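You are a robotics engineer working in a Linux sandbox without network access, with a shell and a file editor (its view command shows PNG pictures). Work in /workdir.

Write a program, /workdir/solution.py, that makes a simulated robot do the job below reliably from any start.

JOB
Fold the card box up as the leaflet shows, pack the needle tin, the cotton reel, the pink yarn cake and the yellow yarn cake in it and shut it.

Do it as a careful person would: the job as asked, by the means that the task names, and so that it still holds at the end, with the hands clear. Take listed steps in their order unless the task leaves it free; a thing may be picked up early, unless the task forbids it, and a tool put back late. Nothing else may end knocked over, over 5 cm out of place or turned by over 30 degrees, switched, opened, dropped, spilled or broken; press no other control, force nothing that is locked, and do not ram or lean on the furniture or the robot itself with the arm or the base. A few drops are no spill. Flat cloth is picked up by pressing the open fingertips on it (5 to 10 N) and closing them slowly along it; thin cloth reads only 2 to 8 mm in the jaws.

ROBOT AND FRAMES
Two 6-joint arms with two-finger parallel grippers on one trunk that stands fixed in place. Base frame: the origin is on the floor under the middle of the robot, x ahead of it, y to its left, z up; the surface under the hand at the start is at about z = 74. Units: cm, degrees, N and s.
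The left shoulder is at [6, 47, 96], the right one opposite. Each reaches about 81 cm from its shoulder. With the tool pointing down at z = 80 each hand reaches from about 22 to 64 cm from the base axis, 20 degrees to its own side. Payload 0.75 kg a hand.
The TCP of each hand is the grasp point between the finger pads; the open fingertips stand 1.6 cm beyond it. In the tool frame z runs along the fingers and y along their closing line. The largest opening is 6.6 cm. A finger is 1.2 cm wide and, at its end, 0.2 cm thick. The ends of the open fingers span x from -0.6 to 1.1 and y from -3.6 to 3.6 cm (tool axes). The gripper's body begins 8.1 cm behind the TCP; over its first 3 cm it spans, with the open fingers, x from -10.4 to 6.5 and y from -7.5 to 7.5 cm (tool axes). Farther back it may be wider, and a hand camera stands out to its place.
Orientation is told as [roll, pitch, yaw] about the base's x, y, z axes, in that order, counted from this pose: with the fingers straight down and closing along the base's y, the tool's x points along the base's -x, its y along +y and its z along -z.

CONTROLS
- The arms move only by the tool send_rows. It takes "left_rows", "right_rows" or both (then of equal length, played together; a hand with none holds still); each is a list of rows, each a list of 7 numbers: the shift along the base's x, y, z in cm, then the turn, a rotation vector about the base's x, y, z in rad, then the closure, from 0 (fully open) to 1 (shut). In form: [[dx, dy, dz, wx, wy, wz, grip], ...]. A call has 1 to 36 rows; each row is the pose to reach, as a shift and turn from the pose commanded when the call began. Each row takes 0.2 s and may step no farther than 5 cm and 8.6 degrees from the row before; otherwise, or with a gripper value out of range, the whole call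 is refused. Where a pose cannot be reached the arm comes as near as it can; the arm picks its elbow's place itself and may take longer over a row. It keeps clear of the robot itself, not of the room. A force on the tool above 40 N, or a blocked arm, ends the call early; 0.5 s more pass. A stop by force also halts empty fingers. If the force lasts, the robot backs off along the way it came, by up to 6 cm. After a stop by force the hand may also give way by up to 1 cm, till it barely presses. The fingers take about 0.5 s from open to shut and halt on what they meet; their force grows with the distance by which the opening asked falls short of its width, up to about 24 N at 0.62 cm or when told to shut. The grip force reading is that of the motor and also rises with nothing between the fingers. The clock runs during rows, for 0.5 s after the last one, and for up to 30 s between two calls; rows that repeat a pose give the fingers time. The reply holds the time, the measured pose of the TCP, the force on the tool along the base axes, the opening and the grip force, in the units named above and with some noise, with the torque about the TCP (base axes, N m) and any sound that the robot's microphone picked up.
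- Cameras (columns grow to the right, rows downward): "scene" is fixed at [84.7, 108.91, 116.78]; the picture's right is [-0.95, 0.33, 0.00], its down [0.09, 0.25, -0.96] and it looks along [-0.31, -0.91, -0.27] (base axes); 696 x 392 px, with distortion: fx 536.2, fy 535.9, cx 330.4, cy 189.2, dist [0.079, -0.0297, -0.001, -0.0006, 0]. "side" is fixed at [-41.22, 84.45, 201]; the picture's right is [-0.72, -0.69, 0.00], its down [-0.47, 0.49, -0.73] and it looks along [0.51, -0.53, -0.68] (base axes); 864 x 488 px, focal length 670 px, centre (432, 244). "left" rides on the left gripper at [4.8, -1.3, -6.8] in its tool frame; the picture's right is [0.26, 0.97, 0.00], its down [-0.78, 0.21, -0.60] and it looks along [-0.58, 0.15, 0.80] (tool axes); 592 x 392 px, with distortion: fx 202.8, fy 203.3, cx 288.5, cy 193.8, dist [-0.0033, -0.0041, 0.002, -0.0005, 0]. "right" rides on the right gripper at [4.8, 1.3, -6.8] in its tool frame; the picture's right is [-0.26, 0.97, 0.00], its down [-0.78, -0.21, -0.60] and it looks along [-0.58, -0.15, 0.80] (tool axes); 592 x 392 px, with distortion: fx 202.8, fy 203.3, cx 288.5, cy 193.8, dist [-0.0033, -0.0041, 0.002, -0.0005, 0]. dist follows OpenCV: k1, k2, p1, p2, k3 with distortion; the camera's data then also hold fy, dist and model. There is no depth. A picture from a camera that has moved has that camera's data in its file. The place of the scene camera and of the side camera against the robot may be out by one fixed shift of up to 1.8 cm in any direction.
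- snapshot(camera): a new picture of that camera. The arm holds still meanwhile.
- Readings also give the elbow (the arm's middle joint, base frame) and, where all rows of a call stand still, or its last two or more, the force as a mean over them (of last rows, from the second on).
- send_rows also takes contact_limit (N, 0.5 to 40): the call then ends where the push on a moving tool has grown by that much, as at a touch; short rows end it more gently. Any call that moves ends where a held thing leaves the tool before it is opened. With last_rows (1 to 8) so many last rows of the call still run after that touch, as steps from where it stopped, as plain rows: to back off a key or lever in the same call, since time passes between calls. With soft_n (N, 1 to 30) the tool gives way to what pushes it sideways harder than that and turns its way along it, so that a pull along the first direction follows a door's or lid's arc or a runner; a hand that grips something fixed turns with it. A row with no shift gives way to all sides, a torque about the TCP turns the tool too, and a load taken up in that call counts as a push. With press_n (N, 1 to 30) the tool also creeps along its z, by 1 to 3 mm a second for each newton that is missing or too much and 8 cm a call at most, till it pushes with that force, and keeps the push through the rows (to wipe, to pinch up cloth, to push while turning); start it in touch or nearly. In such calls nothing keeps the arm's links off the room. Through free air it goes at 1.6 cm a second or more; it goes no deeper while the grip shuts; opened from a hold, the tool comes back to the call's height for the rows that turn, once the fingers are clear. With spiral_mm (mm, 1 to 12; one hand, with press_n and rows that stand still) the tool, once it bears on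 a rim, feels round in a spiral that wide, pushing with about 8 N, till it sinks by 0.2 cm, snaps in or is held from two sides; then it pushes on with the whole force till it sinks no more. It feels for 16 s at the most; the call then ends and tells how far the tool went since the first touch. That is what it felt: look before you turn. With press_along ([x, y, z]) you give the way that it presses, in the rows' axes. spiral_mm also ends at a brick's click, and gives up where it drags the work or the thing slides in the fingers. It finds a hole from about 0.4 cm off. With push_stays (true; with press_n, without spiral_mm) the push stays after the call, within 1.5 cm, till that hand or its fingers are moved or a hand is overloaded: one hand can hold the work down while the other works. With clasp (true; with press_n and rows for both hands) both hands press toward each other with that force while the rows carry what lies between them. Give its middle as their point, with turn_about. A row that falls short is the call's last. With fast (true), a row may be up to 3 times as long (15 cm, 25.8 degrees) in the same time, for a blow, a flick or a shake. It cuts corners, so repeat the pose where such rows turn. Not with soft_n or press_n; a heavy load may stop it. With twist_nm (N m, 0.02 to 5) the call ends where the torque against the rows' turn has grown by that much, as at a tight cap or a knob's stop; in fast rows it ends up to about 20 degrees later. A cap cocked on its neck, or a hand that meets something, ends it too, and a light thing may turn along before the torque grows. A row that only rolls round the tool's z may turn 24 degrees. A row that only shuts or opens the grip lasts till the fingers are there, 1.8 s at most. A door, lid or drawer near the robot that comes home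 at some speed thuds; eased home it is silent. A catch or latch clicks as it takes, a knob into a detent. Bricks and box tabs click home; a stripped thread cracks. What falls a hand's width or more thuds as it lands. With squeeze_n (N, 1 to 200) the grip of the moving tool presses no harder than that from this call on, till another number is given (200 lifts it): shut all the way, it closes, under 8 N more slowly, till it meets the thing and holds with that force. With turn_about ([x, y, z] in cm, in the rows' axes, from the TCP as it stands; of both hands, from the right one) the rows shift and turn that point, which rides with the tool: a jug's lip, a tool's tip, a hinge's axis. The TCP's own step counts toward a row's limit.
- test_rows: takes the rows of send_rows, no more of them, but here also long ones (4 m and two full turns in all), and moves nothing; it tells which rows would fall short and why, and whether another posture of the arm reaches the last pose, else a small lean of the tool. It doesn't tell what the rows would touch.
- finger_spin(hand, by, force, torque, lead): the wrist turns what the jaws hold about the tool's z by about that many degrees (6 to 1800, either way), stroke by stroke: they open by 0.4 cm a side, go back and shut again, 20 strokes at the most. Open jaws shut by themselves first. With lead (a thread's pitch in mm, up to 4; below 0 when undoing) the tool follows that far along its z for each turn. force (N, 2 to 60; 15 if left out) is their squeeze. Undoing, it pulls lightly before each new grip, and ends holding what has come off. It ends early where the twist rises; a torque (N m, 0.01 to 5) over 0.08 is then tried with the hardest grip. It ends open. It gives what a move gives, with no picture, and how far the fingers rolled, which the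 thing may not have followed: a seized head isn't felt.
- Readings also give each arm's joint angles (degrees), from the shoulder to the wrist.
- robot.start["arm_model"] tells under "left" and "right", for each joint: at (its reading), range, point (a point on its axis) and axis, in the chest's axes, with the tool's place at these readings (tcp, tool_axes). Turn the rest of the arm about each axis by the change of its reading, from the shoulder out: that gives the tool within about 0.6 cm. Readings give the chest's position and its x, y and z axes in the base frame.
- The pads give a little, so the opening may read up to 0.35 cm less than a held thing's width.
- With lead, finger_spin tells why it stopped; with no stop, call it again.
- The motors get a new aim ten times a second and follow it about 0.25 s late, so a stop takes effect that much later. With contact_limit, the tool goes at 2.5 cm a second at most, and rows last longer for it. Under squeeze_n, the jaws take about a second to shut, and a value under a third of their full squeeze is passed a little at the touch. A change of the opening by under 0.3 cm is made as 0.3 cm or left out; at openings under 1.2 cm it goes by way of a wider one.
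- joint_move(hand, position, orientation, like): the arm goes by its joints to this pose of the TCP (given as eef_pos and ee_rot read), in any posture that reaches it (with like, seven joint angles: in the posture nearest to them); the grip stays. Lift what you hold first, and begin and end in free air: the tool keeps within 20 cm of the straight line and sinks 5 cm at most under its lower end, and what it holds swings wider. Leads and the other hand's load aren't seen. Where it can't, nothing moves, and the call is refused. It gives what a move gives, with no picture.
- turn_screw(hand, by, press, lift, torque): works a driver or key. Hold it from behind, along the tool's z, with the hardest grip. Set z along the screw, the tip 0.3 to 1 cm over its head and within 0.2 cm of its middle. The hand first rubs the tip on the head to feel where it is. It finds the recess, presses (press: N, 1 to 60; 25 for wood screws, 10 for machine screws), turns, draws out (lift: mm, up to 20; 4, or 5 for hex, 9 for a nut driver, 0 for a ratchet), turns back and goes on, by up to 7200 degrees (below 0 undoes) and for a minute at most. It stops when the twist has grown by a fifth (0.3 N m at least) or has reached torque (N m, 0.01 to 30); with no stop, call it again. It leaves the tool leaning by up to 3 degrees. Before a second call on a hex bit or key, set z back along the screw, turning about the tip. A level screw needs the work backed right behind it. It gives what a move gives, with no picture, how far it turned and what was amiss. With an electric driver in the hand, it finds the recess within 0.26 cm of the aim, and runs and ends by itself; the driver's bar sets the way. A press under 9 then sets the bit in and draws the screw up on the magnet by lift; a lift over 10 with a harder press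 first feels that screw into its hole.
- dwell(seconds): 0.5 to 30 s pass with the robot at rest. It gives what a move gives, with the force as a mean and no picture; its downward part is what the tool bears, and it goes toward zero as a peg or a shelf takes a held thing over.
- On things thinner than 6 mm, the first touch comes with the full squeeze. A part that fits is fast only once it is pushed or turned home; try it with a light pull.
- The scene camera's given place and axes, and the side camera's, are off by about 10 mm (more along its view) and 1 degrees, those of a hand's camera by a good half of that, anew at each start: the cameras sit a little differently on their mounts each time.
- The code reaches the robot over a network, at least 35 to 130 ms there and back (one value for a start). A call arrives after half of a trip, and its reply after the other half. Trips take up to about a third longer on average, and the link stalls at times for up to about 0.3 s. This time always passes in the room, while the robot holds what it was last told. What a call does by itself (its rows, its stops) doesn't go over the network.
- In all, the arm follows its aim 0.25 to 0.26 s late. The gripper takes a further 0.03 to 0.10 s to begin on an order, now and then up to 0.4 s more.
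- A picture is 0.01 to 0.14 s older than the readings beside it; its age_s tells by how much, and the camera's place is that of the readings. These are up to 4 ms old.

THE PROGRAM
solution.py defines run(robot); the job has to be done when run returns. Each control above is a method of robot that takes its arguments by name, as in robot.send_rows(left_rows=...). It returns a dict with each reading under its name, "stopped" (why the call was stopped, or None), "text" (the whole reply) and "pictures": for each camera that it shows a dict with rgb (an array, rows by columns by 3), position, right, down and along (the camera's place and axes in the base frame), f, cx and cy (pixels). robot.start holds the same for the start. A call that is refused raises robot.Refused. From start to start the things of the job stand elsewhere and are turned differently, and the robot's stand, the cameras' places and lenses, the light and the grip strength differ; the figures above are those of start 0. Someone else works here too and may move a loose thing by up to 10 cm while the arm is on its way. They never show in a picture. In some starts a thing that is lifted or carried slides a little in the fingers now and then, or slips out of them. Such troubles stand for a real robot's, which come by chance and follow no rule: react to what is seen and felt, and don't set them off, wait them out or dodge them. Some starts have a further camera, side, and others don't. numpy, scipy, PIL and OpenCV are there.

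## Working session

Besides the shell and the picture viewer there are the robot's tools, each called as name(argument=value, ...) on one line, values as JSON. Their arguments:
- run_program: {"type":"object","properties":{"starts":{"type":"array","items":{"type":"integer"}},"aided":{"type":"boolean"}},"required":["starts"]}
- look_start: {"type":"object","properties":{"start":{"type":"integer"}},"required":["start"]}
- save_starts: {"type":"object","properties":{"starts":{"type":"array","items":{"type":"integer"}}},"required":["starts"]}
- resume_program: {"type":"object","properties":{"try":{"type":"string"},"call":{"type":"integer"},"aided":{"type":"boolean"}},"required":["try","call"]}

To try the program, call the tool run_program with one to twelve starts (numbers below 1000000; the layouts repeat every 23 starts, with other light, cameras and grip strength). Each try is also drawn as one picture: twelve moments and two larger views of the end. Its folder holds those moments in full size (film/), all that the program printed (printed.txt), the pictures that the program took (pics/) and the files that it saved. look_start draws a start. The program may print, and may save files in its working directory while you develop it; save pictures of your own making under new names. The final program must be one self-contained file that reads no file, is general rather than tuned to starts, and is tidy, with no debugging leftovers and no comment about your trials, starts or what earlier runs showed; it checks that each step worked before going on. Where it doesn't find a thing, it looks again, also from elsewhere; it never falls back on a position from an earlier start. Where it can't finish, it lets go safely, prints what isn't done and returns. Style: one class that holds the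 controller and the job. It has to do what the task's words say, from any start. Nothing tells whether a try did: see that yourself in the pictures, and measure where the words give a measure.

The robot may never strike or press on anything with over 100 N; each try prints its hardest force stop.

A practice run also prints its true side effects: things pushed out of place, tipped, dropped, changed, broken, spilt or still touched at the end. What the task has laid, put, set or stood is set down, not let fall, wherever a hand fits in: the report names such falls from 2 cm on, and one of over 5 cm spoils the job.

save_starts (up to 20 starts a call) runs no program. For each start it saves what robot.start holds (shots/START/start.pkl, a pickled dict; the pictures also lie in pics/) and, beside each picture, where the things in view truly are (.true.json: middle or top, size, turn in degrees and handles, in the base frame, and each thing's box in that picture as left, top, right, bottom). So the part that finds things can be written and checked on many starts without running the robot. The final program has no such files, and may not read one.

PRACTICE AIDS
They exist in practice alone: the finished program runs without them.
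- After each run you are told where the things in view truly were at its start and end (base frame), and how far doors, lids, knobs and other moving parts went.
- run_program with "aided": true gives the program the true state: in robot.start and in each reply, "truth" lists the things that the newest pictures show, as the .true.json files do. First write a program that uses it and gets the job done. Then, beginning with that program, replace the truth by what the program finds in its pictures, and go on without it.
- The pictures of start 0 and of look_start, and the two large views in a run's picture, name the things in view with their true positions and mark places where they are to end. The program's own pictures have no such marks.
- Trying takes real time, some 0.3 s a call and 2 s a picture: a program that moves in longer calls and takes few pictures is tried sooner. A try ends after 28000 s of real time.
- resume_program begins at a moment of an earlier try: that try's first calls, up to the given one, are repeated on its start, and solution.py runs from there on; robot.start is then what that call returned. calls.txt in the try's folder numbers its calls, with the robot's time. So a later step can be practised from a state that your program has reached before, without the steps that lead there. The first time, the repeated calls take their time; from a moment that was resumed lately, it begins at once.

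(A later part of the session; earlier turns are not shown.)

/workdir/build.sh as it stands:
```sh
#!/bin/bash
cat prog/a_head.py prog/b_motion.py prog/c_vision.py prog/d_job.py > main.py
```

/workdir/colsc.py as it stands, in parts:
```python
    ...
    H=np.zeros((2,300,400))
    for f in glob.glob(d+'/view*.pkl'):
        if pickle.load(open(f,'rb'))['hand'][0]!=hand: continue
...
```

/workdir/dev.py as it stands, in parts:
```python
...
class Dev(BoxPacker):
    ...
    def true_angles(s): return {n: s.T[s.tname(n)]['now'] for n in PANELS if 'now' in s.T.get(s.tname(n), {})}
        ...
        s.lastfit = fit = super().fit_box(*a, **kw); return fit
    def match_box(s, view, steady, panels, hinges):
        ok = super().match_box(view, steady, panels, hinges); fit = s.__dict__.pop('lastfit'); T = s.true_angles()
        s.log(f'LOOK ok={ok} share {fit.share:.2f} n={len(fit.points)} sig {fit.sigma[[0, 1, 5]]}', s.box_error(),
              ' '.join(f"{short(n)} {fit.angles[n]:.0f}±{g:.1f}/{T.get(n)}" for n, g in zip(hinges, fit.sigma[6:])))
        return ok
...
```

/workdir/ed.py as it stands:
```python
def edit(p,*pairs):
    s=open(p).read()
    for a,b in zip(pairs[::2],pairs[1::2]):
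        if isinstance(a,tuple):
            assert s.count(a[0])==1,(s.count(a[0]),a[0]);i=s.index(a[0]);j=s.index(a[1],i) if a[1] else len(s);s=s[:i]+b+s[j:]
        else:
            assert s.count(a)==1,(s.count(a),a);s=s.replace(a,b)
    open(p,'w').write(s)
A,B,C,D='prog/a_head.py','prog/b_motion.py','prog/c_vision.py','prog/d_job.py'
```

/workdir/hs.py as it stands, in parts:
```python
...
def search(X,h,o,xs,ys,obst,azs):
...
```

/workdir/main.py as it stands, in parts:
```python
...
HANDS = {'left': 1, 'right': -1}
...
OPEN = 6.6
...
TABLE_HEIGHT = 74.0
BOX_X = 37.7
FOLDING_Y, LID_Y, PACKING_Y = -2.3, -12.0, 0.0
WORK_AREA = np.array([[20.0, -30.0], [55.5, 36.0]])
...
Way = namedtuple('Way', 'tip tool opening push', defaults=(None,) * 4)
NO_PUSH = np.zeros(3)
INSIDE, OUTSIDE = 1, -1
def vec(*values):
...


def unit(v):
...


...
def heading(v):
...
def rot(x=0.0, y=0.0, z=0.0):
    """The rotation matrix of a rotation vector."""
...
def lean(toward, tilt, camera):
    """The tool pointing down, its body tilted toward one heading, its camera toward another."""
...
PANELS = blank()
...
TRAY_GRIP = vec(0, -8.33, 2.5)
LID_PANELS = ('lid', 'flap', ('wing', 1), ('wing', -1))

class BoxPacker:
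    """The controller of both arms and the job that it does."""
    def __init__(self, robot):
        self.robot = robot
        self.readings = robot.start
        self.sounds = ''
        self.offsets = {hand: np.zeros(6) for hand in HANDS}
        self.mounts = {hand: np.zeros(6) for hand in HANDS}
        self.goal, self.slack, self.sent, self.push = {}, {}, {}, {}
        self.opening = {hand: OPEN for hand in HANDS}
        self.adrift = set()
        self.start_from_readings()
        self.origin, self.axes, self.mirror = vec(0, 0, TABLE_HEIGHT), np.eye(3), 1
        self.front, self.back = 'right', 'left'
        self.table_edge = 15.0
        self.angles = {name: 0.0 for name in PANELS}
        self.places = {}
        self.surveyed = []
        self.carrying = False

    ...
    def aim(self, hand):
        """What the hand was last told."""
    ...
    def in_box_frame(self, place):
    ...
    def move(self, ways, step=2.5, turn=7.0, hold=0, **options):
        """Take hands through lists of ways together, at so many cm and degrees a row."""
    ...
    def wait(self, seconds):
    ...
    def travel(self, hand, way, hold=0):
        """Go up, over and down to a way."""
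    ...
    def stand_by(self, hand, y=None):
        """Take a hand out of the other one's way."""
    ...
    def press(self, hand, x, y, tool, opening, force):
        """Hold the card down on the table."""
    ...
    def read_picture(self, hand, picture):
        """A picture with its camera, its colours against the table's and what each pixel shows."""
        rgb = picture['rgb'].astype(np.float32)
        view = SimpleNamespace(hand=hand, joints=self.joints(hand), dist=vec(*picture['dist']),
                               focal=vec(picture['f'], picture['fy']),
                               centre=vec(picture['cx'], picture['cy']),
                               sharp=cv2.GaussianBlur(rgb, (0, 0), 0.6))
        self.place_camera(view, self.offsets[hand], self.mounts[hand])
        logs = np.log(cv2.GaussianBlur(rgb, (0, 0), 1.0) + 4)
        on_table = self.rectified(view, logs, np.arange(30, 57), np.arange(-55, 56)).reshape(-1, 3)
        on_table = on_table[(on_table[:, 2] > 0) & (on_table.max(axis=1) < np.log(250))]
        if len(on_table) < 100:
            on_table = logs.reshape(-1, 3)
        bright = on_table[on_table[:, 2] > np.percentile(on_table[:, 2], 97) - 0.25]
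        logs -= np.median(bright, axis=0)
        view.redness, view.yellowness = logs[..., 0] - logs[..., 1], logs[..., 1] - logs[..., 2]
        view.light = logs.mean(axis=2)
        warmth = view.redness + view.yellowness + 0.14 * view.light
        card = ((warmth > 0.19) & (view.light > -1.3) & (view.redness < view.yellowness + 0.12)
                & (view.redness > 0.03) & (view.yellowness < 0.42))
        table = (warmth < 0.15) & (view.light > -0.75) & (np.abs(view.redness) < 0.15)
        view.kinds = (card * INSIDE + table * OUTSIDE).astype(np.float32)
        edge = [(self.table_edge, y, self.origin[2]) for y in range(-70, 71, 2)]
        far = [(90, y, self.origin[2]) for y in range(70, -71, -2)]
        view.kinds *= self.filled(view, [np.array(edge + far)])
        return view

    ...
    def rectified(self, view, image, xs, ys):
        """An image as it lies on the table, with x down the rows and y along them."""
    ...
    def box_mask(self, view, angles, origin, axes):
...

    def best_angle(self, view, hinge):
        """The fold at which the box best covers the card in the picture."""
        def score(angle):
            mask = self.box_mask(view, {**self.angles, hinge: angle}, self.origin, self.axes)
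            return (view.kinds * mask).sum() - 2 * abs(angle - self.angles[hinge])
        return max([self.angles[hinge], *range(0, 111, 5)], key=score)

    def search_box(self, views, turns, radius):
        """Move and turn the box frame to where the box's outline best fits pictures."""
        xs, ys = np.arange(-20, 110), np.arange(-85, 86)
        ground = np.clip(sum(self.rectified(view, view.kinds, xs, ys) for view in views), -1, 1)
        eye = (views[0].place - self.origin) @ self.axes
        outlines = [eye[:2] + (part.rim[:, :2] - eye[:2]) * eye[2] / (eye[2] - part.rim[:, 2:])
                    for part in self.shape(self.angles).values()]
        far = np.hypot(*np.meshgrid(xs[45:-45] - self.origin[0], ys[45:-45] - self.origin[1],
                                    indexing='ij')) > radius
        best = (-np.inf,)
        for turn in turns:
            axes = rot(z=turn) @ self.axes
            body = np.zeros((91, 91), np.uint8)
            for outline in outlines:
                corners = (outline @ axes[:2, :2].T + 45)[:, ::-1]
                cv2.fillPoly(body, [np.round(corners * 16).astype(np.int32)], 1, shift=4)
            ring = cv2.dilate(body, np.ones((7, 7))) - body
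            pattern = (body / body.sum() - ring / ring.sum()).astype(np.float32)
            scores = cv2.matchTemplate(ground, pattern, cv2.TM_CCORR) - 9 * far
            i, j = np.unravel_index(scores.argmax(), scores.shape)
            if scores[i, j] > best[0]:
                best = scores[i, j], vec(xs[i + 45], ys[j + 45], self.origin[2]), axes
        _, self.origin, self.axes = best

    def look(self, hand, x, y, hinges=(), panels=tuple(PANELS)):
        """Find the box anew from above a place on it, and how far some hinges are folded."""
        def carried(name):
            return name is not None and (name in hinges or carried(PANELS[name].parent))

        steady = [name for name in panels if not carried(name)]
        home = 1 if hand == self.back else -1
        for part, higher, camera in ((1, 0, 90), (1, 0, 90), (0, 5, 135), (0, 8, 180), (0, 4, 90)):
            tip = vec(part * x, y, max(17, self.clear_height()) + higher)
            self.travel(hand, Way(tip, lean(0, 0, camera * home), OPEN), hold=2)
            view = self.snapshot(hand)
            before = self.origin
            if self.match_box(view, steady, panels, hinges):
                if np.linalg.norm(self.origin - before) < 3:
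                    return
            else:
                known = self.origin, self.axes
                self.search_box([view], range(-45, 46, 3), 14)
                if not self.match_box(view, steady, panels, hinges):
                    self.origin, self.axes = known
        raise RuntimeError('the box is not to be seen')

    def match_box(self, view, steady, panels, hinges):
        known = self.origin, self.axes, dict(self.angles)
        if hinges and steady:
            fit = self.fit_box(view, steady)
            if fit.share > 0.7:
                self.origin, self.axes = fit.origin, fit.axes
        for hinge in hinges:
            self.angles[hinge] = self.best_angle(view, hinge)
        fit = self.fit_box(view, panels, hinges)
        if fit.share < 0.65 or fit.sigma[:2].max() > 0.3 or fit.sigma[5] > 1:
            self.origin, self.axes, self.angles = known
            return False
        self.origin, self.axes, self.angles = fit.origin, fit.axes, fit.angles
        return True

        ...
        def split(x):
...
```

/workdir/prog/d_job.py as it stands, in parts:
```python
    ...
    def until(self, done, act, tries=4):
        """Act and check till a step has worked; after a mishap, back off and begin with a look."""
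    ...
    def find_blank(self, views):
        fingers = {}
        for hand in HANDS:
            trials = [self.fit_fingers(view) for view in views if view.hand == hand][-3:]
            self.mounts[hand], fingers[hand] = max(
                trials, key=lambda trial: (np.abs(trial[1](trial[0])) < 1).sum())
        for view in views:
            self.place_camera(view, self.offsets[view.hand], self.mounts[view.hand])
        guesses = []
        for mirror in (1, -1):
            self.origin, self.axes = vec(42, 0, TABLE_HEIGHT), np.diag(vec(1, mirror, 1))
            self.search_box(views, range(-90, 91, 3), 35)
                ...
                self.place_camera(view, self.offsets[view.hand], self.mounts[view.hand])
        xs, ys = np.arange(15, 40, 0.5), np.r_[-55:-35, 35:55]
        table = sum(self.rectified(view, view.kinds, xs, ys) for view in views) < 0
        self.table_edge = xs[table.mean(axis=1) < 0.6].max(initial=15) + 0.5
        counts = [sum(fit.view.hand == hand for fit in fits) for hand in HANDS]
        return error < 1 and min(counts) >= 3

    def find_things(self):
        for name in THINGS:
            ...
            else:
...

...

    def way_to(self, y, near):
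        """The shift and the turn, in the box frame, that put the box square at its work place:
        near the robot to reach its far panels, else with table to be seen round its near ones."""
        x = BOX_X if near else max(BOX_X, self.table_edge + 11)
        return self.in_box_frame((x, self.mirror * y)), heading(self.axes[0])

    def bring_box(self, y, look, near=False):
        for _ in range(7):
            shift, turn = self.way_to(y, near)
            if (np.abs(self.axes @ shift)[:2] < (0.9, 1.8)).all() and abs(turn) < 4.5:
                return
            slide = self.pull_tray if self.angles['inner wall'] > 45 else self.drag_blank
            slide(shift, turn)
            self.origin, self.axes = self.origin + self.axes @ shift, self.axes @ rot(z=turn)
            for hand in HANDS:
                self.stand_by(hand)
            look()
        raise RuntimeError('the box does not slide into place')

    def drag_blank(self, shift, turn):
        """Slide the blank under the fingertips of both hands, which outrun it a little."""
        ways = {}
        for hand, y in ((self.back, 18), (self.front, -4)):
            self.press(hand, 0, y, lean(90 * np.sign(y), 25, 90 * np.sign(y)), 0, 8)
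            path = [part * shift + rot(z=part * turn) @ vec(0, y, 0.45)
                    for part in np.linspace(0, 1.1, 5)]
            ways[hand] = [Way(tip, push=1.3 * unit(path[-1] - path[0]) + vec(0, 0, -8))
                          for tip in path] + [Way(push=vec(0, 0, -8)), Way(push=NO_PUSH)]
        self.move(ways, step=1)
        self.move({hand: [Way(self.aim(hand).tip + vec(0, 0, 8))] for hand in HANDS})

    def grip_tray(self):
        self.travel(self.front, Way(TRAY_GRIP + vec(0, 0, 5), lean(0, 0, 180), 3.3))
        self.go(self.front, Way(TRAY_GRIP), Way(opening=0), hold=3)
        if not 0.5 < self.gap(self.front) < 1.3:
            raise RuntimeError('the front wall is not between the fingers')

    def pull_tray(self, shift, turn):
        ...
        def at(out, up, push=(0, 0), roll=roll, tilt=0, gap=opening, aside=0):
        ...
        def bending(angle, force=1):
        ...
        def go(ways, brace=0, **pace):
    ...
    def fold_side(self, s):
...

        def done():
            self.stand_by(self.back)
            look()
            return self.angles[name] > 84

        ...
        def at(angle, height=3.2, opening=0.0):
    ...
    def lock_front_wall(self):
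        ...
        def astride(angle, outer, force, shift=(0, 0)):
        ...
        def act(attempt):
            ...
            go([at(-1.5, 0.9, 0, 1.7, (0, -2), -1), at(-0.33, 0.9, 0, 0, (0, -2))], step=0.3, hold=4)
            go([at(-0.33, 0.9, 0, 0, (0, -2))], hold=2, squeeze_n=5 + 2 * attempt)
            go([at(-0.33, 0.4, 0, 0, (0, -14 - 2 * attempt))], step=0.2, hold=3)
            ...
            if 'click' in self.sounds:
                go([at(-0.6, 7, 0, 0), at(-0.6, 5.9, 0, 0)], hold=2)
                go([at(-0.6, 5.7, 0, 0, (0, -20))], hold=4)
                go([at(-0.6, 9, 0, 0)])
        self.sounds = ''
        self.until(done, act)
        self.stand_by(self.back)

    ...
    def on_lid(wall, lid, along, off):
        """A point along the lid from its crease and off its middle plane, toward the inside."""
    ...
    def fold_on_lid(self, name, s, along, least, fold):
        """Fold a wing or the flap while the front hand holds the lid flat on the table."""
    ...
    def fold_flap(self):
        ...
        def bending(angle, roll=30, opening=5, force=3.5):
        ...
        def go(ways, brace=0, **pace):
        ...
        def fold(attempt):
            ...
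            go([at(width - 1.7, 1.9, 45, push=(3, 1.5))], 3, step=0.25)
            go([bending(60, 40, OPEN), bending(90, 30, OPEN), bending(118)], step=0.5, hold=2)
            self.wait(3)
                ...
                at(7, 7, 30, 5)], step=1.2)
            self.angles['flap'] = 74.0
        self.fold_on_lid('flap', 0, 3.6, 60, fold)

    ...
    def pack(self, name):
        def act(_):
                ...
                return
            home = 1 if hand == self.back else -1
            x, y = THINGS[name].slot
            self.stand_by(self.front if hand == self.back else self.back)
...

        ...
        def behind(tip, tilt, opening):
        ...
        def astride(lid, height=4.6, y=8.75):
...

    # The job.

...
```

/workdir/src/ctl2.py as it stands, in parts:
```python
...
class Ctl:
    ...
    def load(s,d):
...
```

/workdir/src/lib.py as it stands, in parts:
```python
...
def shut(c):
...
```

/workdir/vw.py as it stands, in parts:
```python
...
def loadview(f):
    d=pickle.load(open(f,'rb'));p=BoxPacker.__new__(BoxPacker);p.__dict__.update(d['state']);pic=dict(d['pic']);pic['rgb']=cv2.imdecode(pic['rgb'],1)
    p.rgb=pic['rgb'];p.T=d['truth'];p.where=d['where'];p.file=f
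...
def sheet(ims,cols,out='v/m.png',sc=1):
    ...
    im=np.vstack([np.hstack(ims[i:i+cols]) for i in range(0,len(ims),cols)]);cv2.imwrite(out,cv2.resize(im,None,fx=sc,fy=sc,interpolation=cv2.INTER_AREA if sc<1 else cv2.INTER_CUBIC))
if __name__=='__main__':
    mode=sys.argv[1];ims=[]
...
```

run_program(starts=[4], aided=true)

```text
start 4: the program ran to its end; ended at 25 s after 288 calls; force stops 0; side effects: none; picture: runs/084_start4/film.png
truly, at the start (base frame, cm): card box middle [46.9, -14.5, 74.1], turned 6.0 degrees; needle tin middle [45.5, -46.3, 74.9], turned 17.0 degrees; card box inside top [46.8, -14.3, 74.3], turned 6.0 degrees; cotton reel middle [29.3, -47.2, 75.1], turned -135.0 degrees; pink yarn cake middle [39.2, 30.6, 75.2], turned 61.0 degrees; yellow yarn cake middle [64.1, 23.2, 75.2], turned -98.0 degrees; card box left front ear middle [37.3, -26.8, 74.1], turned to -0.0 degrees (shut 90.0, open 0.0); card box left side middle [36.1, -15.6, 74.1], turned to -0.0 degrees (shut 90.0, open 0.0); card box front wall middle [48.1, -25.7, 74.1], turned to -0.0 degrees (shut 90.0, open 0.0); card box wall top middle [48.4, -28.7, 74.1], turned to -0.0 degrees (shut 90.0, open 0.0); card box inner wall middle [48.7, -31.6, 74.1], turned to -0.0 degrees (shut 90.0, open 0.0); card box left lid wing middle [34.7, 6.8, 74.1], turned to 0.0 degrees (shut 90.0, open 0.0); card box right front ear middle [58.8, -24.5, 74.1], turned to -0.0 degrees (shut 90.0, open 0.0); card box left back ear middle [34.9, -4.5, 74.1], turned to 0.0 degrees (shut 90.0, open 0.0); card box right side middle [57.6, -13.3, 74.1], turned to -0.0 degrees (shut 90.0, open 0.0); card box back wall middle [45.6, -3.2, 74.1], turned to -0.0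 degrees (shut 90.0, open 0.0)
truly, at the end (base frame, cm): card box middle [46.9, -14.5, 74.1], turned 6.0 degrees; needle tin middle [45.5, -46.3, 74.9], turned 17.0 degrees; card box inside top [46.8, -14.3, 74.3], turned 6.0 degrees; cotton reel middle [29.3, -47.2, 75.1], turned -135.0 degrees; pink yarn cake middle [39.2, 30.6, 75.2], turned 61.0 degrees; yellow yarn cake middle [64.1, 23.2, 75.2], turned -98.0 degrees; card box left front ear middle [37.3, -26.8, 74.1], turned to -0.0 degrees (shut 90.0, open 0.0); card box left side middle [36.1, -15.6, 74.1], turned to -0.0 degrees (shut 90.0, open 0.0); card box front wall middle [48.1, -25.7, 74.1], turned to -0.0 degrees (shut 90.0, open 0.0); card box wall top middle [48.4, -28.7, 74.1], turned to -0.0 degrees (shut 90.0, open 0.0); card box inner wall middle [48.7, -31.6, 74.1], turned to -0.0 degrees (shut 90.0, open 0.0); card box left lid wing middle [34.7, 6.8, 74.1], turned to 0.0 degrees (shut 90.0, open 0.0); card box right front ear middle [58.8, -24.5, 74.1], turned to -0.0 degrees (shut 90.0, open 0.0); card box left back ear middle [34.9, -4.5, 74.1], turned to 0.0 degrees (shut 90.0, open 0.0); card box right side middle [57.6, -13.3, 74.1], turned to -0.0 degrees (shut 90.0, open 0.0); card box back wall middle [45.6, -3.2, 74.1], turned to -0.0 degrees (shut 90.0, open 0.0)
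truly, parts that move: card box left front ear turns from 90 (shut) to 0 (open) degrees: -0 at the start, -0 to -0 on the way, -0 at the end; card box left side turns from 90 (shut) to 0 (open) degrees: -0 at the start, -0 to -0 on the way, -0 at the end; card box front wall turns from 90 (shut) to 0 (open) degrees: -0 at the start, -0 to -0 on the way, -0 at the end; card box wall top turns from 90 (shut) to 0 (open) degrees: -0 at the start, -0 to -0 on the way, -0 at the end; card box inner wall turns from 90 (shut) to 0 (open) degrees: -0 at the start, -0 to -0 on the way, -0 at the end; card box left lid wing turns from 90 (shut) to 0 (open) degrees: 0 at the start, 0 to 0 on the way, 0 at the end; card box right front ear turns from 90 (shut) to 0 (open) degrees: -0 at the start, -0 to -0 on the way, -0 at the end; card box left back ear turns from 90 (shut) to 0 (open) degrees: 0 at the start, 0 to 0 on the way, 0 at the end
left hand would fall short: row 2 (row 2: the arm would meet the robot's body; short by 0.7 cm and 0.0 degrees; no clear posture reaches the last pose from here; it does with the tool turned by [-10.0, 10.0, -4.0] degrees about the base axes)
left hand would fall short: row 2 (row 2: the arm would meet the robot's body; short by 0.5 cm and 0.0 degrees; no clear posture reaches the last pose from here; it does with the tool turned by [-10.0, 11.0, -2.0] degrees about the base axes)
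left hand would fall short: row 2 (row 2: the arm would meet the robot's body; short by 0.8 cm and 0.0 degrees; no clear posture reaches the last pose from here; it does with the tool turned by [0.0, 15.0, 0.0] degrees about the base axes)
left 10 4.5 [(-12, 25.0), (-6, 24.5), (0, 24.5), (6, 24.5), (9, 24.5), (12, 25.0), (15, 25.0), (18, 25.0)]
left 3.5 6.6 [(-12, 23.0), (-6, 21.0), (0, 21.0), (6, 22.5), (9, 22.5), (12, 22.5), (15, 22.5), (18, 22.5)]
left 0 2.5 [(-12, 23.0), (-6, 22.5), (0, 22.5), (6, 22.5), (9, 23.0), (12, 24.0), (15, 24.0), (18, 24.0)]
right 10 4.5 [(-12, None), (-6, None), (0, 24.5), (6, 24.5), (9, 25.0), (12, 25.0), (15, 25.0), (18, 25.0)]
right 3.5 6.6 [(-12, None), (-6, None), (0, None), (6, 22.5), (9, 22.5), (12, 22.5), (15, 22.5), (18, 22.5)]
right 0 2.5 [(-12, None), (-6, None), (0, None), (6, 22.5), (9, 23.0), (12, 24.0), (15, 24.0), (18, 24.0)]
```

```bash
cd /workdir && cat > drags.py <<'E'
import sys,re,glob,numpy as np
for d in sorted(glob.glob('runs/'+sys.argv[1]+'*')):
    L=open(d+'/log.txt').read().split('\n');last=None;pend=None;out=[]
    for i,l in enumerate(L):
        m=re.search(r'LOOK ok=True.*box \[ *(\S+) +(\S+) +\S+ *\] err.* yaw (\S+)',l)
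        if m:
            cur=np.array([float(x) for x in m.groups()])
            if pend: out.append(f"{pend} ({last[0]:.1f},{last[1]:.1f},{last[2]:.0f})->({cur[0]:.1f},{cur[1]:.1f},{cur[2]:.0f})");pend=None
            last=cur
        if 'press:' in l and 'drag_blank' in l: F=re.findall(r'([LR])\[[^]]* (\S+) *\] d\[[^]]*\] F\[[^]]* *(\d+)\.\]',l);pend='D'+''.join(f' z{z}' for h,z,f in F)
    print(d[5:],*out,sep='\n   ')
E
python3 drags.py 083
```

```text
083_start1
   D z0.6 z0.7 (37.0,-12.1,-26)->(38.3,-2.4,-8)
   D z0.7 z0.6 (38.3,-2.4,-8)->(37.8,-2.0,-5)
   D z0.6 z0.6 (37.8,-2.0,-5)->(37.7,-2.3,-4)
   D z0.7 z0.6 (37.5,-1.9,-6)->(37.7,-2.0,-5)
   D z0.7 z0.6 (37.7,-2.0,-5)->(37.7,-2.2,-4)
083_start2
   D z0.5 z0.7 (34.0,-9.0,-32)->(38.2,-2.7,-10)
   D z0.5 z0.6 (38.2,-2.7,-10)->(37.5,-2.3,-10)
   D z0.6 z0.6 (37.5,-2.3,-10)->(37.9,-2.2,-7)
   D z0.6 z0.7 (37.9,-2.2,-7)->(38.0,-2.1,-5)
   D z0.6 z0.7 (38.0,-2.1,-5)->(37.9,-2.0,-4)
   D z0.6 z0.6 (37.6,-1.5,-6)->(37.8,-2.0,-4)
083_start3
   D z0.6 z0.5 (35.7,-10.9,-30)->(38.1,-2.4,-10)
   D z0.6 z0.5 (38.1,-2.4,-10)->(37.9,-2.4,-7)
   D z0.6 z0.5 (37.9,-2.4,-7)->(37.9,-1.9,-5)
   D z0.6 z0.5 (37.9,-1.9,-5)->(37.7,-2.6,-3)
   D z0.6 z0.5 (37.1,-0.5,-5)->(37.6,-2.2,-2)
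   D z0.6 z0.5 (37.2,-1.1,-5)->(37.7,-1.9,-3)
   D z0.7 z0.6 (37.5,-0.4,-0)->(38.0,-2.3,-0)
083_start4
   D z0.5 z0.6 (47.0,-14.9,6)->(40.2,-4.1,4)
   D z0.6 z0.7 (40.2,-4.1,4)->(38.7,-2.8,2)
   D z0.7 z0.7 (38.7,-2.8,2)->(38.3,-2.5,2)
083_start5
   D z0.6 z0.6 (39.4,-5.7,1)->(38.5,-2.8,0)
083_start7
   D z0.5 z0.6 (45.2,-0.1,165)->(40.0,2.3,172)
   D z0.6 z0.6 (40.0,2.3,172)->(39.6,2.4,174)
   D z0.5 z0.6 (39.6,2.4,174)->(39.3,2.4,175)
   D z0.6 z0.6 (39.3,2.4,175)->(38.9,2.5,176)
   D z0.6 z0.5 (38.9,2.5,176)->(38.5,2.4,177)
   D z0.6 z0.6 (37.6,0.0,177)->(38.2,2.2,179)
   D z0.5 z0.5 (37.0,-0.1,178)->(37.9,2.3,180)
083_start8
   D z0.6 z0.6 (37.3,-7.4,2)->(38.0,-3.1,1)
083_start9
   D z0.6 z0.6 (34.4,-6.3,-36)->(37.9,-2.1,-14)
   D z0.6 z0.6 (37.8,-2.4,-14)->(38.1,-2.0,-9)
   D z0.6 z0.6 (38.1,-2.0,-9)->(37.9,-2.2,-6)
   D z0.7 z0.6 (37.9,-2.2,-6)->(38.0,-2.3,-5)
   D z0.7 z0.6 (38.0,-2.3,-5)->(37.9,-2.2,-4)
   D z0.6 z0.6 (37.7,-1.5,-5)->(37.7,-2.1,-2)
```

```bash
cd /workdir && cat > t_edge.py <<'E'
from vw import *
import os
def survey(d):
    fs=sorted(glob.glob(d+'/view*.pkl'));late=pickle.load(open(fs[16],'rb'))['state'];views=[]
    for f in fs[:16]:
        D=pickle.load(open(f,'rb'));p=BoxPacker.__new__(BoxPacker);p.__dict__.update(late);p.readings=D['state']['readings'];p.table_edge=15.
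        pic=dict(D['pic']);pic['rgb']=cv2.imdecode(pic['rgb'],1);views.append(p.read_picture(D['hand'],pic))
    return p,views
if __name__=='__main__':
  ims=[]
  for d in sys.argv[1:]:
    p,views=survey(d)
    xs,ys=np.arange(10,45,0.25),np.arange(-60,60,0.5)
    R=np.array([p.rectified(v,v.sharp,xs,ys) for v in views]);ok=R.max(axis=3)>70
    M=(R*ok[...,None]).sum(0)/np.maximum(ok.sum(0),1)[...,None]
    K=np.array([p.rectified(v,v.kinds,xs,ys) for v in views]);share=(K<0).sum(0)/np.maximum(ok.sum(0),1)
    im=np.hstack([M[:,:,::-1],np.repeat(share[...,None]*255,3,2)]).astype(np.uint8)[::-1]
    im=cv2.resize(im,None,fx=1.6,fy=1);cv2.putText(im,d[5:],(5,15),0,0.5,(0,0,255),1);ims.append(im)
  sheet(ims,2)
E
python3 t_edge.py runs/083_start* runs/081_start0 runs/081_start6
```

```text
(no output)
```

View /workdir/v/m.png

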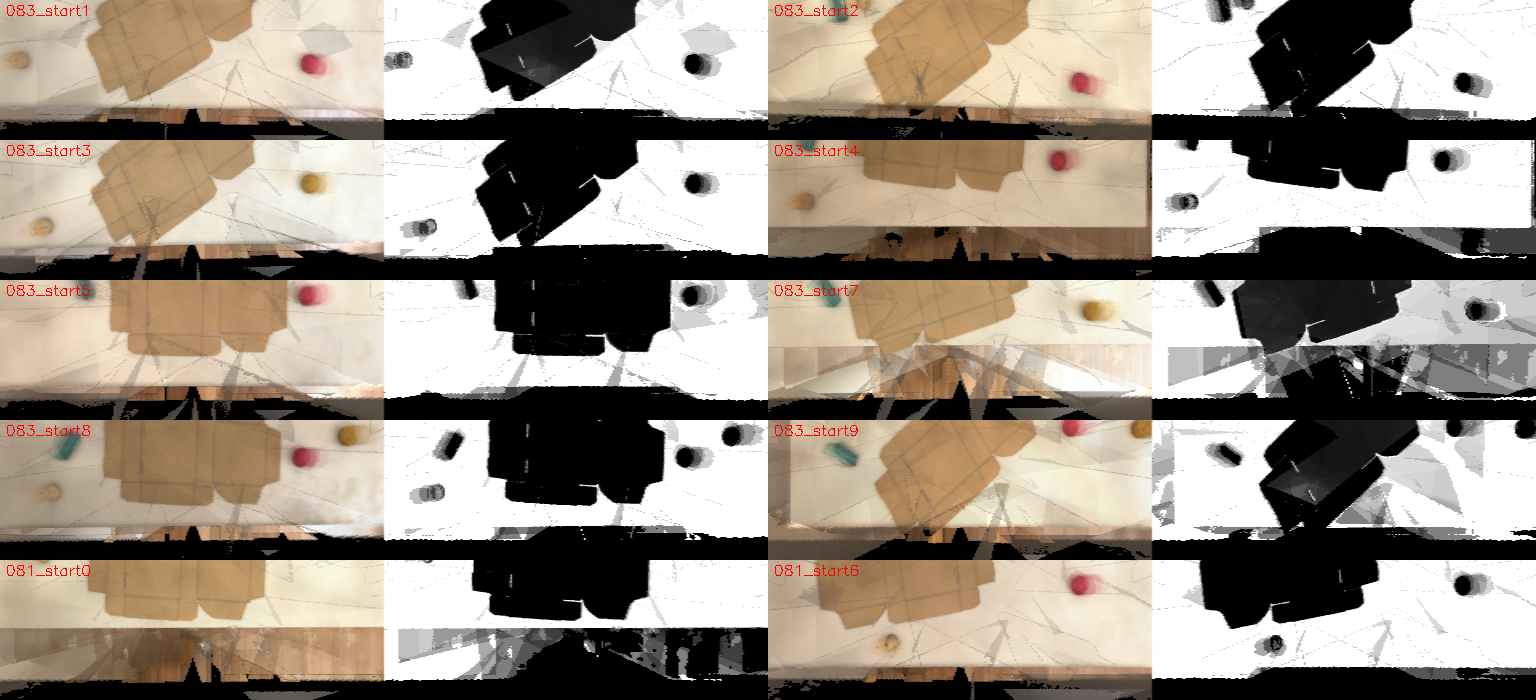

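```bash
cd /workdir && cat > t_ref.py <<'E'
from t_edge import *
bad=[]
for d in sys.argv[1:]:
    p,views=survey(d);s=''
    for i,v in enumerate(views):
        m=cv2.erode(p.box_mask(v,{n:0 for n in PANELS},p.origin,p.axes),np.ones((15,15)))>0;m&=v.sharp.max(2)>90
        w=(v.redness+v.yellowness+0.14*v.light)
        if m.sum()>500:
            c=np.median(w[m]);s+=f' {c:.2f}'
            if c<0.24 or c>0.45: bad.append((v,d,i))
    print(d[5:],s)
ims=[]
for v,d,i in bad[:6]:
    im=v.sharp[::-1,::-1,::-1].astype(np.uint8).copy();cv2.putText(im,f'{d[5:]} {i}',(5,15),0,0.5,(0,0,255),1);ims.append(im)
if ims: sheet(ims,3,sc=0.7)
E
python3 t_ref.py runs/083_start* runs/081_start0 runs/081_start6
```

```text
083_start1  0.32 0.33 0.00 0.32 0.32 0.33 0.34 0.35 0.32 0.35 0.32 0.32 0.33 0.31 0.31 0.32
083_start2  0.33 0.32 0.31 0.33 0.31 0.36 0.34 0.34 0.31 0.33 0.34 0.31 0.33 0.32 0.31 0.32
083_start3  0.31 0.31 0.31 0.32 0.31 0.31 0.30 0.31 0.30 0.28 0.31 0.29 0.30 0.30 0.30 0.30
083_start4  0.33 0.31 0.32 0.32 0.31 0.32 0.33 0.33 0.31 0.33 0.33 0.31 0.33 0.31 0.31 0.31
083_start5  0.31 0.31 0.31 0.34 0.30 0.35 0.33 0.34 0.29 0.27 0.31 0.31 0.19 0.30 0.29 0.30
083_start7  0.32 0.31 0.30 0.32 0.30 0.33 0.35 0.31 0.31 0.07 0.36 0.31 0.40 0.32 0.30 0.31
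083_start8  0.31 0.31 0.31 0.31 0.30 0.32 0.32 0.31 0.30 0.32 0.31 0.31 0.32 0.30 0.31 0.30
083_start9  0.32 0.32 0.01 0.34 0.30 0.27 0.32 0.33 0.33 0.37 0.34 0.34 0.37 0.32 0.32 0.32
081_start0  0.31 0.30 0.31 0.32 0.29 0.33 0.32 0.33 0.33 0.34 0.33 0.33 0.37 0.32 0.31 0.32
081_start6  0.35 0.31 0.33 0.32 0.32 0.30 0.31 0.33 0.31 0.36 0.35 0.33 0.34 0.32 0.32 0.30
```

View /workdir/v/m.png

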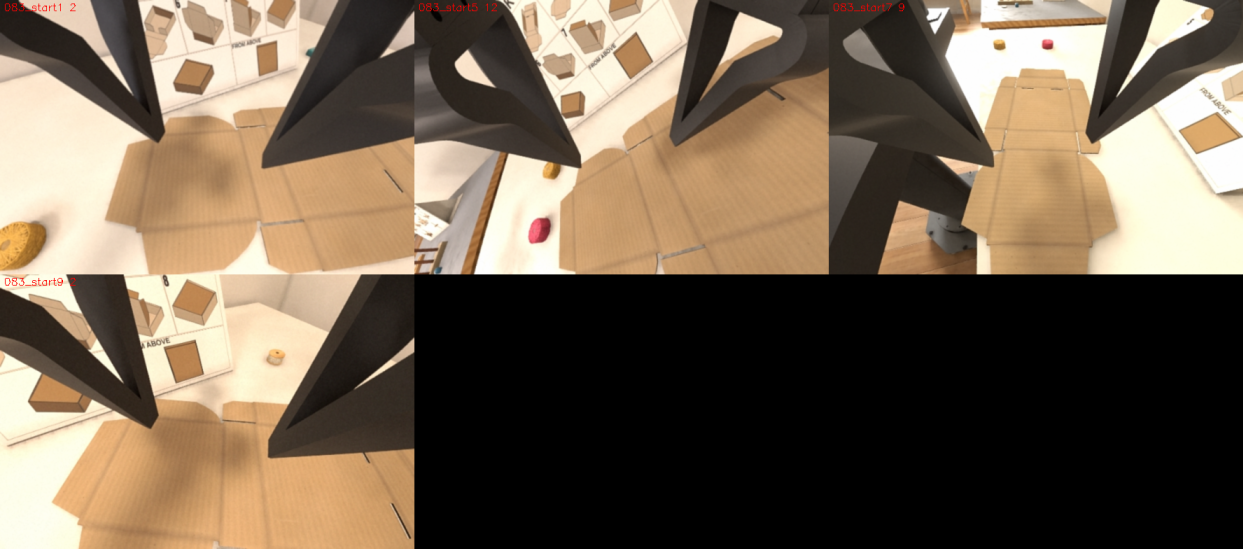

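```bash
cd /workdir && python3 - <<'E'
from ed import *
edit(B, "        self.sounds = ''\n        self.offsets", "        self.sounds = ''\n        self.tints = {}\n        self.offsets")
edit(C, ("        on_table = on_table[(on_table[:, 2] > 0)","        view.redness"),
"""        on_table = on_table[on_table[:, 2] > 0]
        if len(on_table) < 100:
            on_table = logs.reshape(-1, 3)
        bright = on_table[on_table[:, 2] > np.percentile(on_table[:, 2], 97) - 0.25]
        tints, unclipped = bright - bright[:, 2:], bright.max(axis=1) < np.log(250)
        if unclipped.mean() > 0.1:
            self.tints[hand] = np.median(tints[unclipped], axis=0)
        logs -= np.median(bright[:, 2]) + self.tints.get(hand, np.median(tints, axis=0))
""")
edit(D, ("        xs, ys = np.arange(15, 40, 0.5), np.r_", "        counts = "), "        self.find_table_edge(views)\n",
"    def find_things(self):", '''    def find_table_edge(self, views):
        """Find the line from which on all pictures agree in showing the table's top."""
        xs, ys = np.arange(15, 38, 0.5), np.arange(-50, 51)
        seen, table = np.zeros(len(xs)), np.zeros(len(xs))
        for view in views:
            blank = cv2.dilate(self.box_mask(view, self.angles, self.origin, self.axes),
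                               np.ones((9, 9)))
            lit = (view.light > -0.9) * (1 - blank)
            seen += self.rectified(view, lit, xs, ys).sum(1)
            table += self.rectified(view, lit * (view.kinds == OUTSIDE), xs, ys).sum(1)
        self.share = table / np.maximum(seen, 1)
        self.table_edge = xs[table < 0.85 * seen].max(initial=15) + 0.5

    def find_things(self):''')
E
./build.sh; sed -i "s/p.__dict__.update(d\['state'\]);/p.tints={};p.__dict__.update(d['state']);/" vw.py
python3 - <<'E'
s=open('/workdir/t_edge.py').read()
s=s.replace("views=[]\n","views=[];tints={}\n").replace("p.table_edge=15.","p.table_edge=15.;p.tints=tints")
open('/workdir/t_edge.py','w').write(s)
E
python3 t_ref.py runs/083_start* runs/081_start0 runs/081_start6; cat > t_e2.py <<'E'
from t_edge import *
for d in sys.argv[1:]:
    p,views=survey(d);p.find_table_edge(views);print(d[5:],p.table_edge,' '.join(f'{100*s:.0f}' for s in p.share))
E
python3 t_e2.py runs/083_start* runs/081_start0 runs/081_start6
```

```text
083_start1  0.31 0.33 0.31 0.31 0.32 0.32 0.34 0.35 0.32 0.36 0.32 0.32 0.33 0.31 0.31 0.32
083_start2  0.31 0.32 0.31 0.32 0.31 0.36 0.33 0.34 0.28 0.32 0.33 0.30 0.29 0.30 0.31 0.29
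083_start3  0.30 0.31 0.31 0.32 0.30 0.30 0.29 0.30 0.29 0.28 0.31 0.29 0.28 0.28 0.29 0.28
083_start4  0.33 0.32 0.31 0.33 0.31 0.33 0.33 0.33 0.32 0.33 0.33 0.32 0.33 0.32 0.31 0.31
083_start5  0.31 0.32 0.32 0.34 0.31 0.34 0.34 0.34 0.28 0.26 0.31 0.29 0.28 0.29 0.28 0.30
083_start7  0.30 0.31 0.30 0.31 0.31 0.32 0.35 0.30 0.31 0.28 0.34 0.30 0.39 0.32 0.29 0.31
083_start8  0.31 0.31 0.31 0.31 0.31 0.31 0.32 0.31 0.30 0.32 0.31 0.31 0.32 0.31 0.31 0.31
083_start9  0.50 0.42 0.38 0.44 0.30 0.29 0.29 0.30 0.33 0.37 0.33 0.33 0.38 0.32 0.32 0.32
081_start0  0.30 0.29 0.29 0.31 0.28 0.31 0.30 0.31 0.33 0.33 0.33 0.33 0.37 0.32 0.31 0.32
081_start6  0.35 0.32 0.33 0.32 0.32 0.29 0.30 0.33 0.31 0.36 0.35 0.33 0.34 0.32 0.32 0.31
083_start1 18.0 38 48 52 59 61 68 99 99 100 100 100 100 100 100 100 100 99 100 100 100 99 99 97 94 94 93 92 92 91 92 93 94 94 98 99 100 99 100 100 100 100 99 100 100 100 100
083_start2 18.0 37 48 45 50 54 65 90 98 100 99 100 100 97 96 94 94 91 92 91 92 94 95 95 96 100 100 100 100 100 100 100 100 100 100 100 100 99 100 100 100 100 100 100 100 99 99
083_start3 19.0 21 40 45 55 55 56 59 68 100 99 99 98 96 93 91 91 92 92 92 95 97 100 99 100 99 100 100 100 100 100 100 99 98 96 93 92 92 91 92 92 92 93 93 96 99 100
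083_start4 23.5 0 37 29 19 36 37 41 43 47 49 48 47 48 50 53 54 77 100 100 100 100 100 100 100 100 99 97 97 97 97 97 97 98 99 100 100 100 100 100 100 100 100 100 100 97 94
083_start5 18.5 8 35 39 41 54 58 60 100 99 99 100 100 99 100 100 100 100 100 100 100 100 99 100 100 100 100 100 99 100 100 100 100 100 100 100 100 100 100 100 100 100 100 100 100 100 100
083_start7 29.0 0 42 36 37 56 55 55 56 58 61 62 62 64 62 65 66 63 64 62 64 64 65 62 61 60 59 58 79 100 100 100 100 100 100 100 100 100 100 99 98 92 92 90 89 89 89
083_start8 38.0 40 40 45 52 55 56 60 97 99 100 100 100 100 100 100 100 100 100 99 97 94 92 92 93 93 93 94 97 100 100 100 100 100 100 100 99 92 90 88 85 80 77 75 76 75 76
083_start9 18.5 38 41 37 25 26 29 51 100 100 99 100 100 100 100 100 100 100 100 100 100 100 100 99 99 100 100 100 100 100 100 100 100 100 100 100 100 100 97 96 96 93 90 89 89 89 92
081_start0 28.0 30 33 32 38 36 39 41 43 44 46 45 46 46 46 47 46 43 42 42 40 40 37 35 30 31 36 96 100 100 100 100 100 100 100 100 100 100 99 100 100 100 100 100 100 100 100
081_start6 18.5 14 34 34 39 40 42 62 100 99 100 100 98 98 97 96 96 96 96 96 96 96 97 98 100 99 100 99 100 100 100 100 100 100 100 100 100 100 100 100 100 100 99 96 93 92 91
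```

```bash
cd /workdir && python3 - <<'E'
from ed import *
edit(D, ("        self.share = table", "\n    def find_things"), "        self.table_edge = xs[np.argmax(table > 0.88 * seen)]\n")
edit(A, "BOX_X = 37.7\n", "NEAR_X, FAR_X = 37.7, 39.7\n")
edit(D, ("    def way_to(self, y, near):", "    def grip_tray"), '''    def way_to(self, y, near):
        """The shift and the turn, in the box frame, that put the box square at its work place:
        near the robot to reach its far panels, else with room and table round its near ones."""
        x = NEAR_X if near else max(FAR_X, self.table_edge + 11)
        return self.in_box_frame((x, self.mirror * y)), heading(self.axes[0])

    def bring_box(self, y, look, near=False):
        for _ in range(8):
            shift, turn = self.way_to(y, near)
            if (np.abs(self.axes @ shift)[:2] < (0.9, 1.8)).all() and abs(turn) < 4:
                return
            slide = self.pull_tray if self.angles['inner wall'] > 45 else self.drag_blank
            slide(shift, turn)
            self.origin, self.axes = self.origin + self.axes @ shift, self.axes @ rot(z=turn)
            for hand in HANDS:
                self.stand_by(hand)
            look()
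        raise RuntimeError('the box does not slide into place')

    def drag_blank(self, shift, turn):
        """Slide the blank under the fingertips of both hands, which outrun it a little.

        It turns much more readily while it slides, so a short way gets a detour.
        """
        detour = vec(0, -np.clip(abs(turn) - np.linalg.norm(shift), 0, 4), 0)
        ways = {}
        for hand, y in ((self.back, 18), (self.front, -4)):
            self.press(hand, 0, y, lean(90 * np.sign(y), 25, 90 * np.sign(y)), 0, 8)
            path = [1.15 * part * shift + (1 - abs(2 * part - 1)) * detour
                    + rot(z=1.3 * part * turn) @ vec(0, y, 0.45) for part in np.linspace(0, 1, 7)]
            ways[hand] = [Way(tip, push=1.3 * unit(tip - before) + vec(0, 0, -8))
                          for before, tip in zip(path, path[1:])]
            ways[hand] += [Way(push=vec(0, 0, -8)), Way(push=NO_PUSH)]
        self.move(ways, step=1)
        self.move({hand: [Way(self.aim(hand).tip + vec(0, 0, 8))] for hand in HANDS})

''',
"hold=2, squeeze_n=5 + 2 * attempt)", "hold=8, squeeze_n=5 + attempt)",
("                go([at(-0.6, 7, 0, 0), at(-0.6, 5.9, 0, 0)], hold=2)\n", "        self.sounds = ''"),
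'''                go([Way(vec(0, -7.85, 8), lean(0, 0, 270), OPEN), Way(vec(0, -7.85, 5.9))], hold=2)
                go([Way(vec(0, -7.85, 5.7), push=vec(0, 0, -20))], hold=4)
                go([Way(vec(0, -7.85, 9), push=NO_PUSH)])
''',
"bending(118)], step=0.5, hold=2)", "bending(FLAP_MOST)], step=0.5, hold=2)",
"self.angles['flap'] = 74.0", "self.angles['flap'] = 0.62 * FLAP_MOST",
"self.fold_on_lid('flap', 0, 3.6, 60, fold)", "self.fold_on_lid('flap', 0, 3.6, 52, fold)",
("        def done():\n            self.stand_by(self.back)\n            self.look(self.front, 0, -8, ['back wall', 'lid'])", "    # The job."),
'''        def on_flap(lid, flap, along):
            return Way(self.on_lid(90, lid, 16.31, 0) + rot(x=90 + lid + flap) @ vec(0, along, -0.45))

        def look():
            self.stand_by(self.back)
            self.look(self.front, 0, -12, ['back wall', 'lid'], guesses=LID_STATES)

        def done():
            look()
            return self.angles['back wall'] + self.angles['lid'] > 177

        def tuck():
            front, back = self.front, self.back
            self.bring_box(PACKING_Y, look)
            self.travel(back, behind(vec(0, 33, 4), 50, 0) if self.angles['lid'] < 25
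                        else astride(48, 4.6, 9.7)._replace(tip=vec(0, 22, 7)))
            self.travel(front, Way(vec(0, -12, 6), lean(270, 55, 270), 4))
            self.go(front, Way(vec(0, -8.95, 3.5)), step=1.5)
            if self.angles['lid'] < 25:
                self.go(back, *[behind(self.on_lid(a, 0, 13.5, -0.3), 50, 0)
                                for a in np.linspace(self.angles['back wall'] - 10, 90, 7)], step=1.2)
                self.go(back, *[behind(self.on_lid(90, lid, along, -0.2), tilt, opening)
                                for lid, along, tilt, opening
                                in ((15, 12, 50, 0), (28, 9, 50, 3), (38, 6.5, 48, 6.5))], step=0.8)
            self.angles.update(LID_STATES[1])
            self.go(back, astride(48, 4.6, 9.7), astride(58, 4.5, 9.5), astride(64), astride(69),
                    step=0.8, hold=2)
            self.go(front, Way(vec(0, -13, 4.5)), Way(vec(0, -13, 11)), on_flap(69, 35, 3), step=1.2)
            self.go(front, *[on_flap(69, flap, 3) for flap in (55, 75, 90, 106)], step=0.5, hold=2)
            self.move({front: [on_flap(78, 99, 2.3)], back: [astride(78, 4.4)]}, step=0.25, hold=2)
            self.go(front, Way(vec(0, -10, 7)), Way(vec(0, -14, 10)), step=1)
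            self.go(back, astride(84, 4.3), astride(90, 4.3), astride(91.5, 4.2), step=0.25, hold=5)
            tip = self.aim(back).tip
            self.go(back, Way(tip + vec(0, 0.7, 0.3)), Way(tip + vec(0, 2, 3)), step=0.5)

        def press_home():
            self.travel(self.back, astride(90, 4.3)._replace(tip=astride(90, 4.3).tip + vec(0, 2, 3)))
            self.travel(self.front, Way(vec(0, -6, 8), lean(270, 30, 270), 4))
            self.go(self.back, astride(90, 4.3), astride(91, 4.2), step=0.5)
            self.go(self.front, Way(vec(0, -6, 5.5)), Way(push=vec(0, 0, -6)), step=0.5)
            self.wait(HOLD)
            tip = self.aim(self.back).tip
            self.go(self.back, Way(tip + vec(0, 0.7, 0.3)), Way(tip + vec(0, 2, 3)), step=0.5)
            self.go(self.front, Way(vec(0, -6, 8), push=NO_PUSH), step=0.5)

        def act(_):
            if self.angles['back wall'] + self.angles['lid'] < 165:
                tuck()
            else:
                press_home()
        self.until(done, act, 6)
        self.stand_by(self.front)

''')
edit(A, "LID_PANELS = ", """FLAP_MOST, HOLD = 118, 10
# The lid as it lies open, as it springs back from an attempt to shut it, and shut.
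LID_STATES = [{'back wall': 25.0, 'lid': 0.0, 'flap': 70.0},
              {'back wall': 54.0, 'lid': 48.0, 'flap': 60.0},
              {'back wall': 89.0, 'lid': 89.0, 'flap': 90.0}]
LID_PANELS = """)
edit(C, ("    def best_angle(self, view, hinge):", "    def search_box"), '''    def best_guess(self, view, guesses):
        """Of some sets of folds, the one with which the box best covers the card in the picture."""
        def score(guess):
            mask = self.box_mask(view, {**self.angles, **guess}, self.origin, self.axes)
            change = sum(abs(angle - self.angles[name]) for name, angle in guess.items())
            return (view.kinds * mask).sum() - 2 * change
        return max([{}, *guesses], key=score)

''',
"def look(self, hand, x, y, hinges=(), panels=tuple(PANELS)):", "def look(self, hand, x, y, hinges=(), panels=tuple(PANELS), guesses=()):",
"        home = 1 if hand == self.back else -1\n        for part, higher", "        guesses = guesses or [{name: angle} for name in hinges for angle in range(0, 111, 5)]\n        home = 1 if hand == self.back else -1\n        for part, higher",
"            if self.match_box(view, steady, panels, hinges):\n                if np", "            if self.match_box(view, steady, panels, hinges, guesses):\n                if np",
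"if not self.match_box(view, steady, panels, hinges):", "if not self.match_box(view, steady, panels, hinges, guesses):",
"def match_box(self, view, steady, panels, hinges):", "def match_box(self, view, steady, panels, hinges, guesses):",
"        for hinge in hinges:\n            self.angles[hinge] = self.best_angle(view, hinge)\n", "        self.angles.update(self.best_guess(view, guesses))\n")
edit('dev.py', "def match_box(s, view, steady, panels, hinges):\n        ok = super().match_box(view, steady, panels, hinges)", "def match_box(s, view, steady, panels, hinges, guesses):\n        ok = super().match_box(view, steady, panels, hinges, guesses)")
E
./build.sh; cat > t_lid.py <<'E'
from vw import *
for f in sys.argv[1:]:
    p,v=loadview(f);T=true_angles(p);s=''
    for g in LID_STATES:
        m=p.box_mask(v,{**p.angles,**g},p.origin,p.axes);s+=f' {(v.kinds*m).sum():.0f}'
    hinges=['back wall','lid'];steady=[n for n in PANELS if n not in LID_PANELS+('back wall',)]
    ok=p.match_box(v,steady,tuple(PANELS),hinges,LID_STATES)
    print(f[5:],s,ok,[round(p.angles[h]) for h in hinges],[T[h] for h in hinges])
E
python3 t_lid.py runs/083_start8/view{402,418,435}.pkl runs/083_start3/view{508,523,525,527}.pkl runs/083_start1/view529.pkl runs/083_start5/view434.pkl runs/083_start9/view511.pkl;  python3 vw.py kt 3 runs/083_start8/view{402,418,435}.pkl runs/083_start3/view527.pkl runs/083_start1/view529.pkl runs/083_start5/view434.pkl
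```

```text
083_start8/view402.pkl  18347 11078 9895 True [29, -3] [24.6, -1.7]
083_start8/view418.pkl  12770 13329 5660 True [48, 50] [81.3, 47.8]
083_start8/view435.pkl  11929 11618 5759 False [0, 85] [50.9, 47.8]
083_start3/view508.pkl  16763 10253 8367 True [23, 1] [24.4, -1.5]
083_start3/view523.pkl  12966 14201 4919 False [90, 90] [79.3, 47.7]
083_start3/view525.pkl  12902 14225 4786 False [90, 90] [79.3, 47.7]
083_start3/view527.pkl  3505 5002 4625 True [89, 94] [79.3, 47.7]
083_start1/view529.pkl  4983 -1515 15022 True [89, 91] [90.1, 91.3]
083_start5/view434.pkl  5768 -1232 16280 True [86, 88] [90.3, 89.8]
083_start9/view511.pkl  5906 -1769 17155 True [87, 88] [87.5, 90.4]
```

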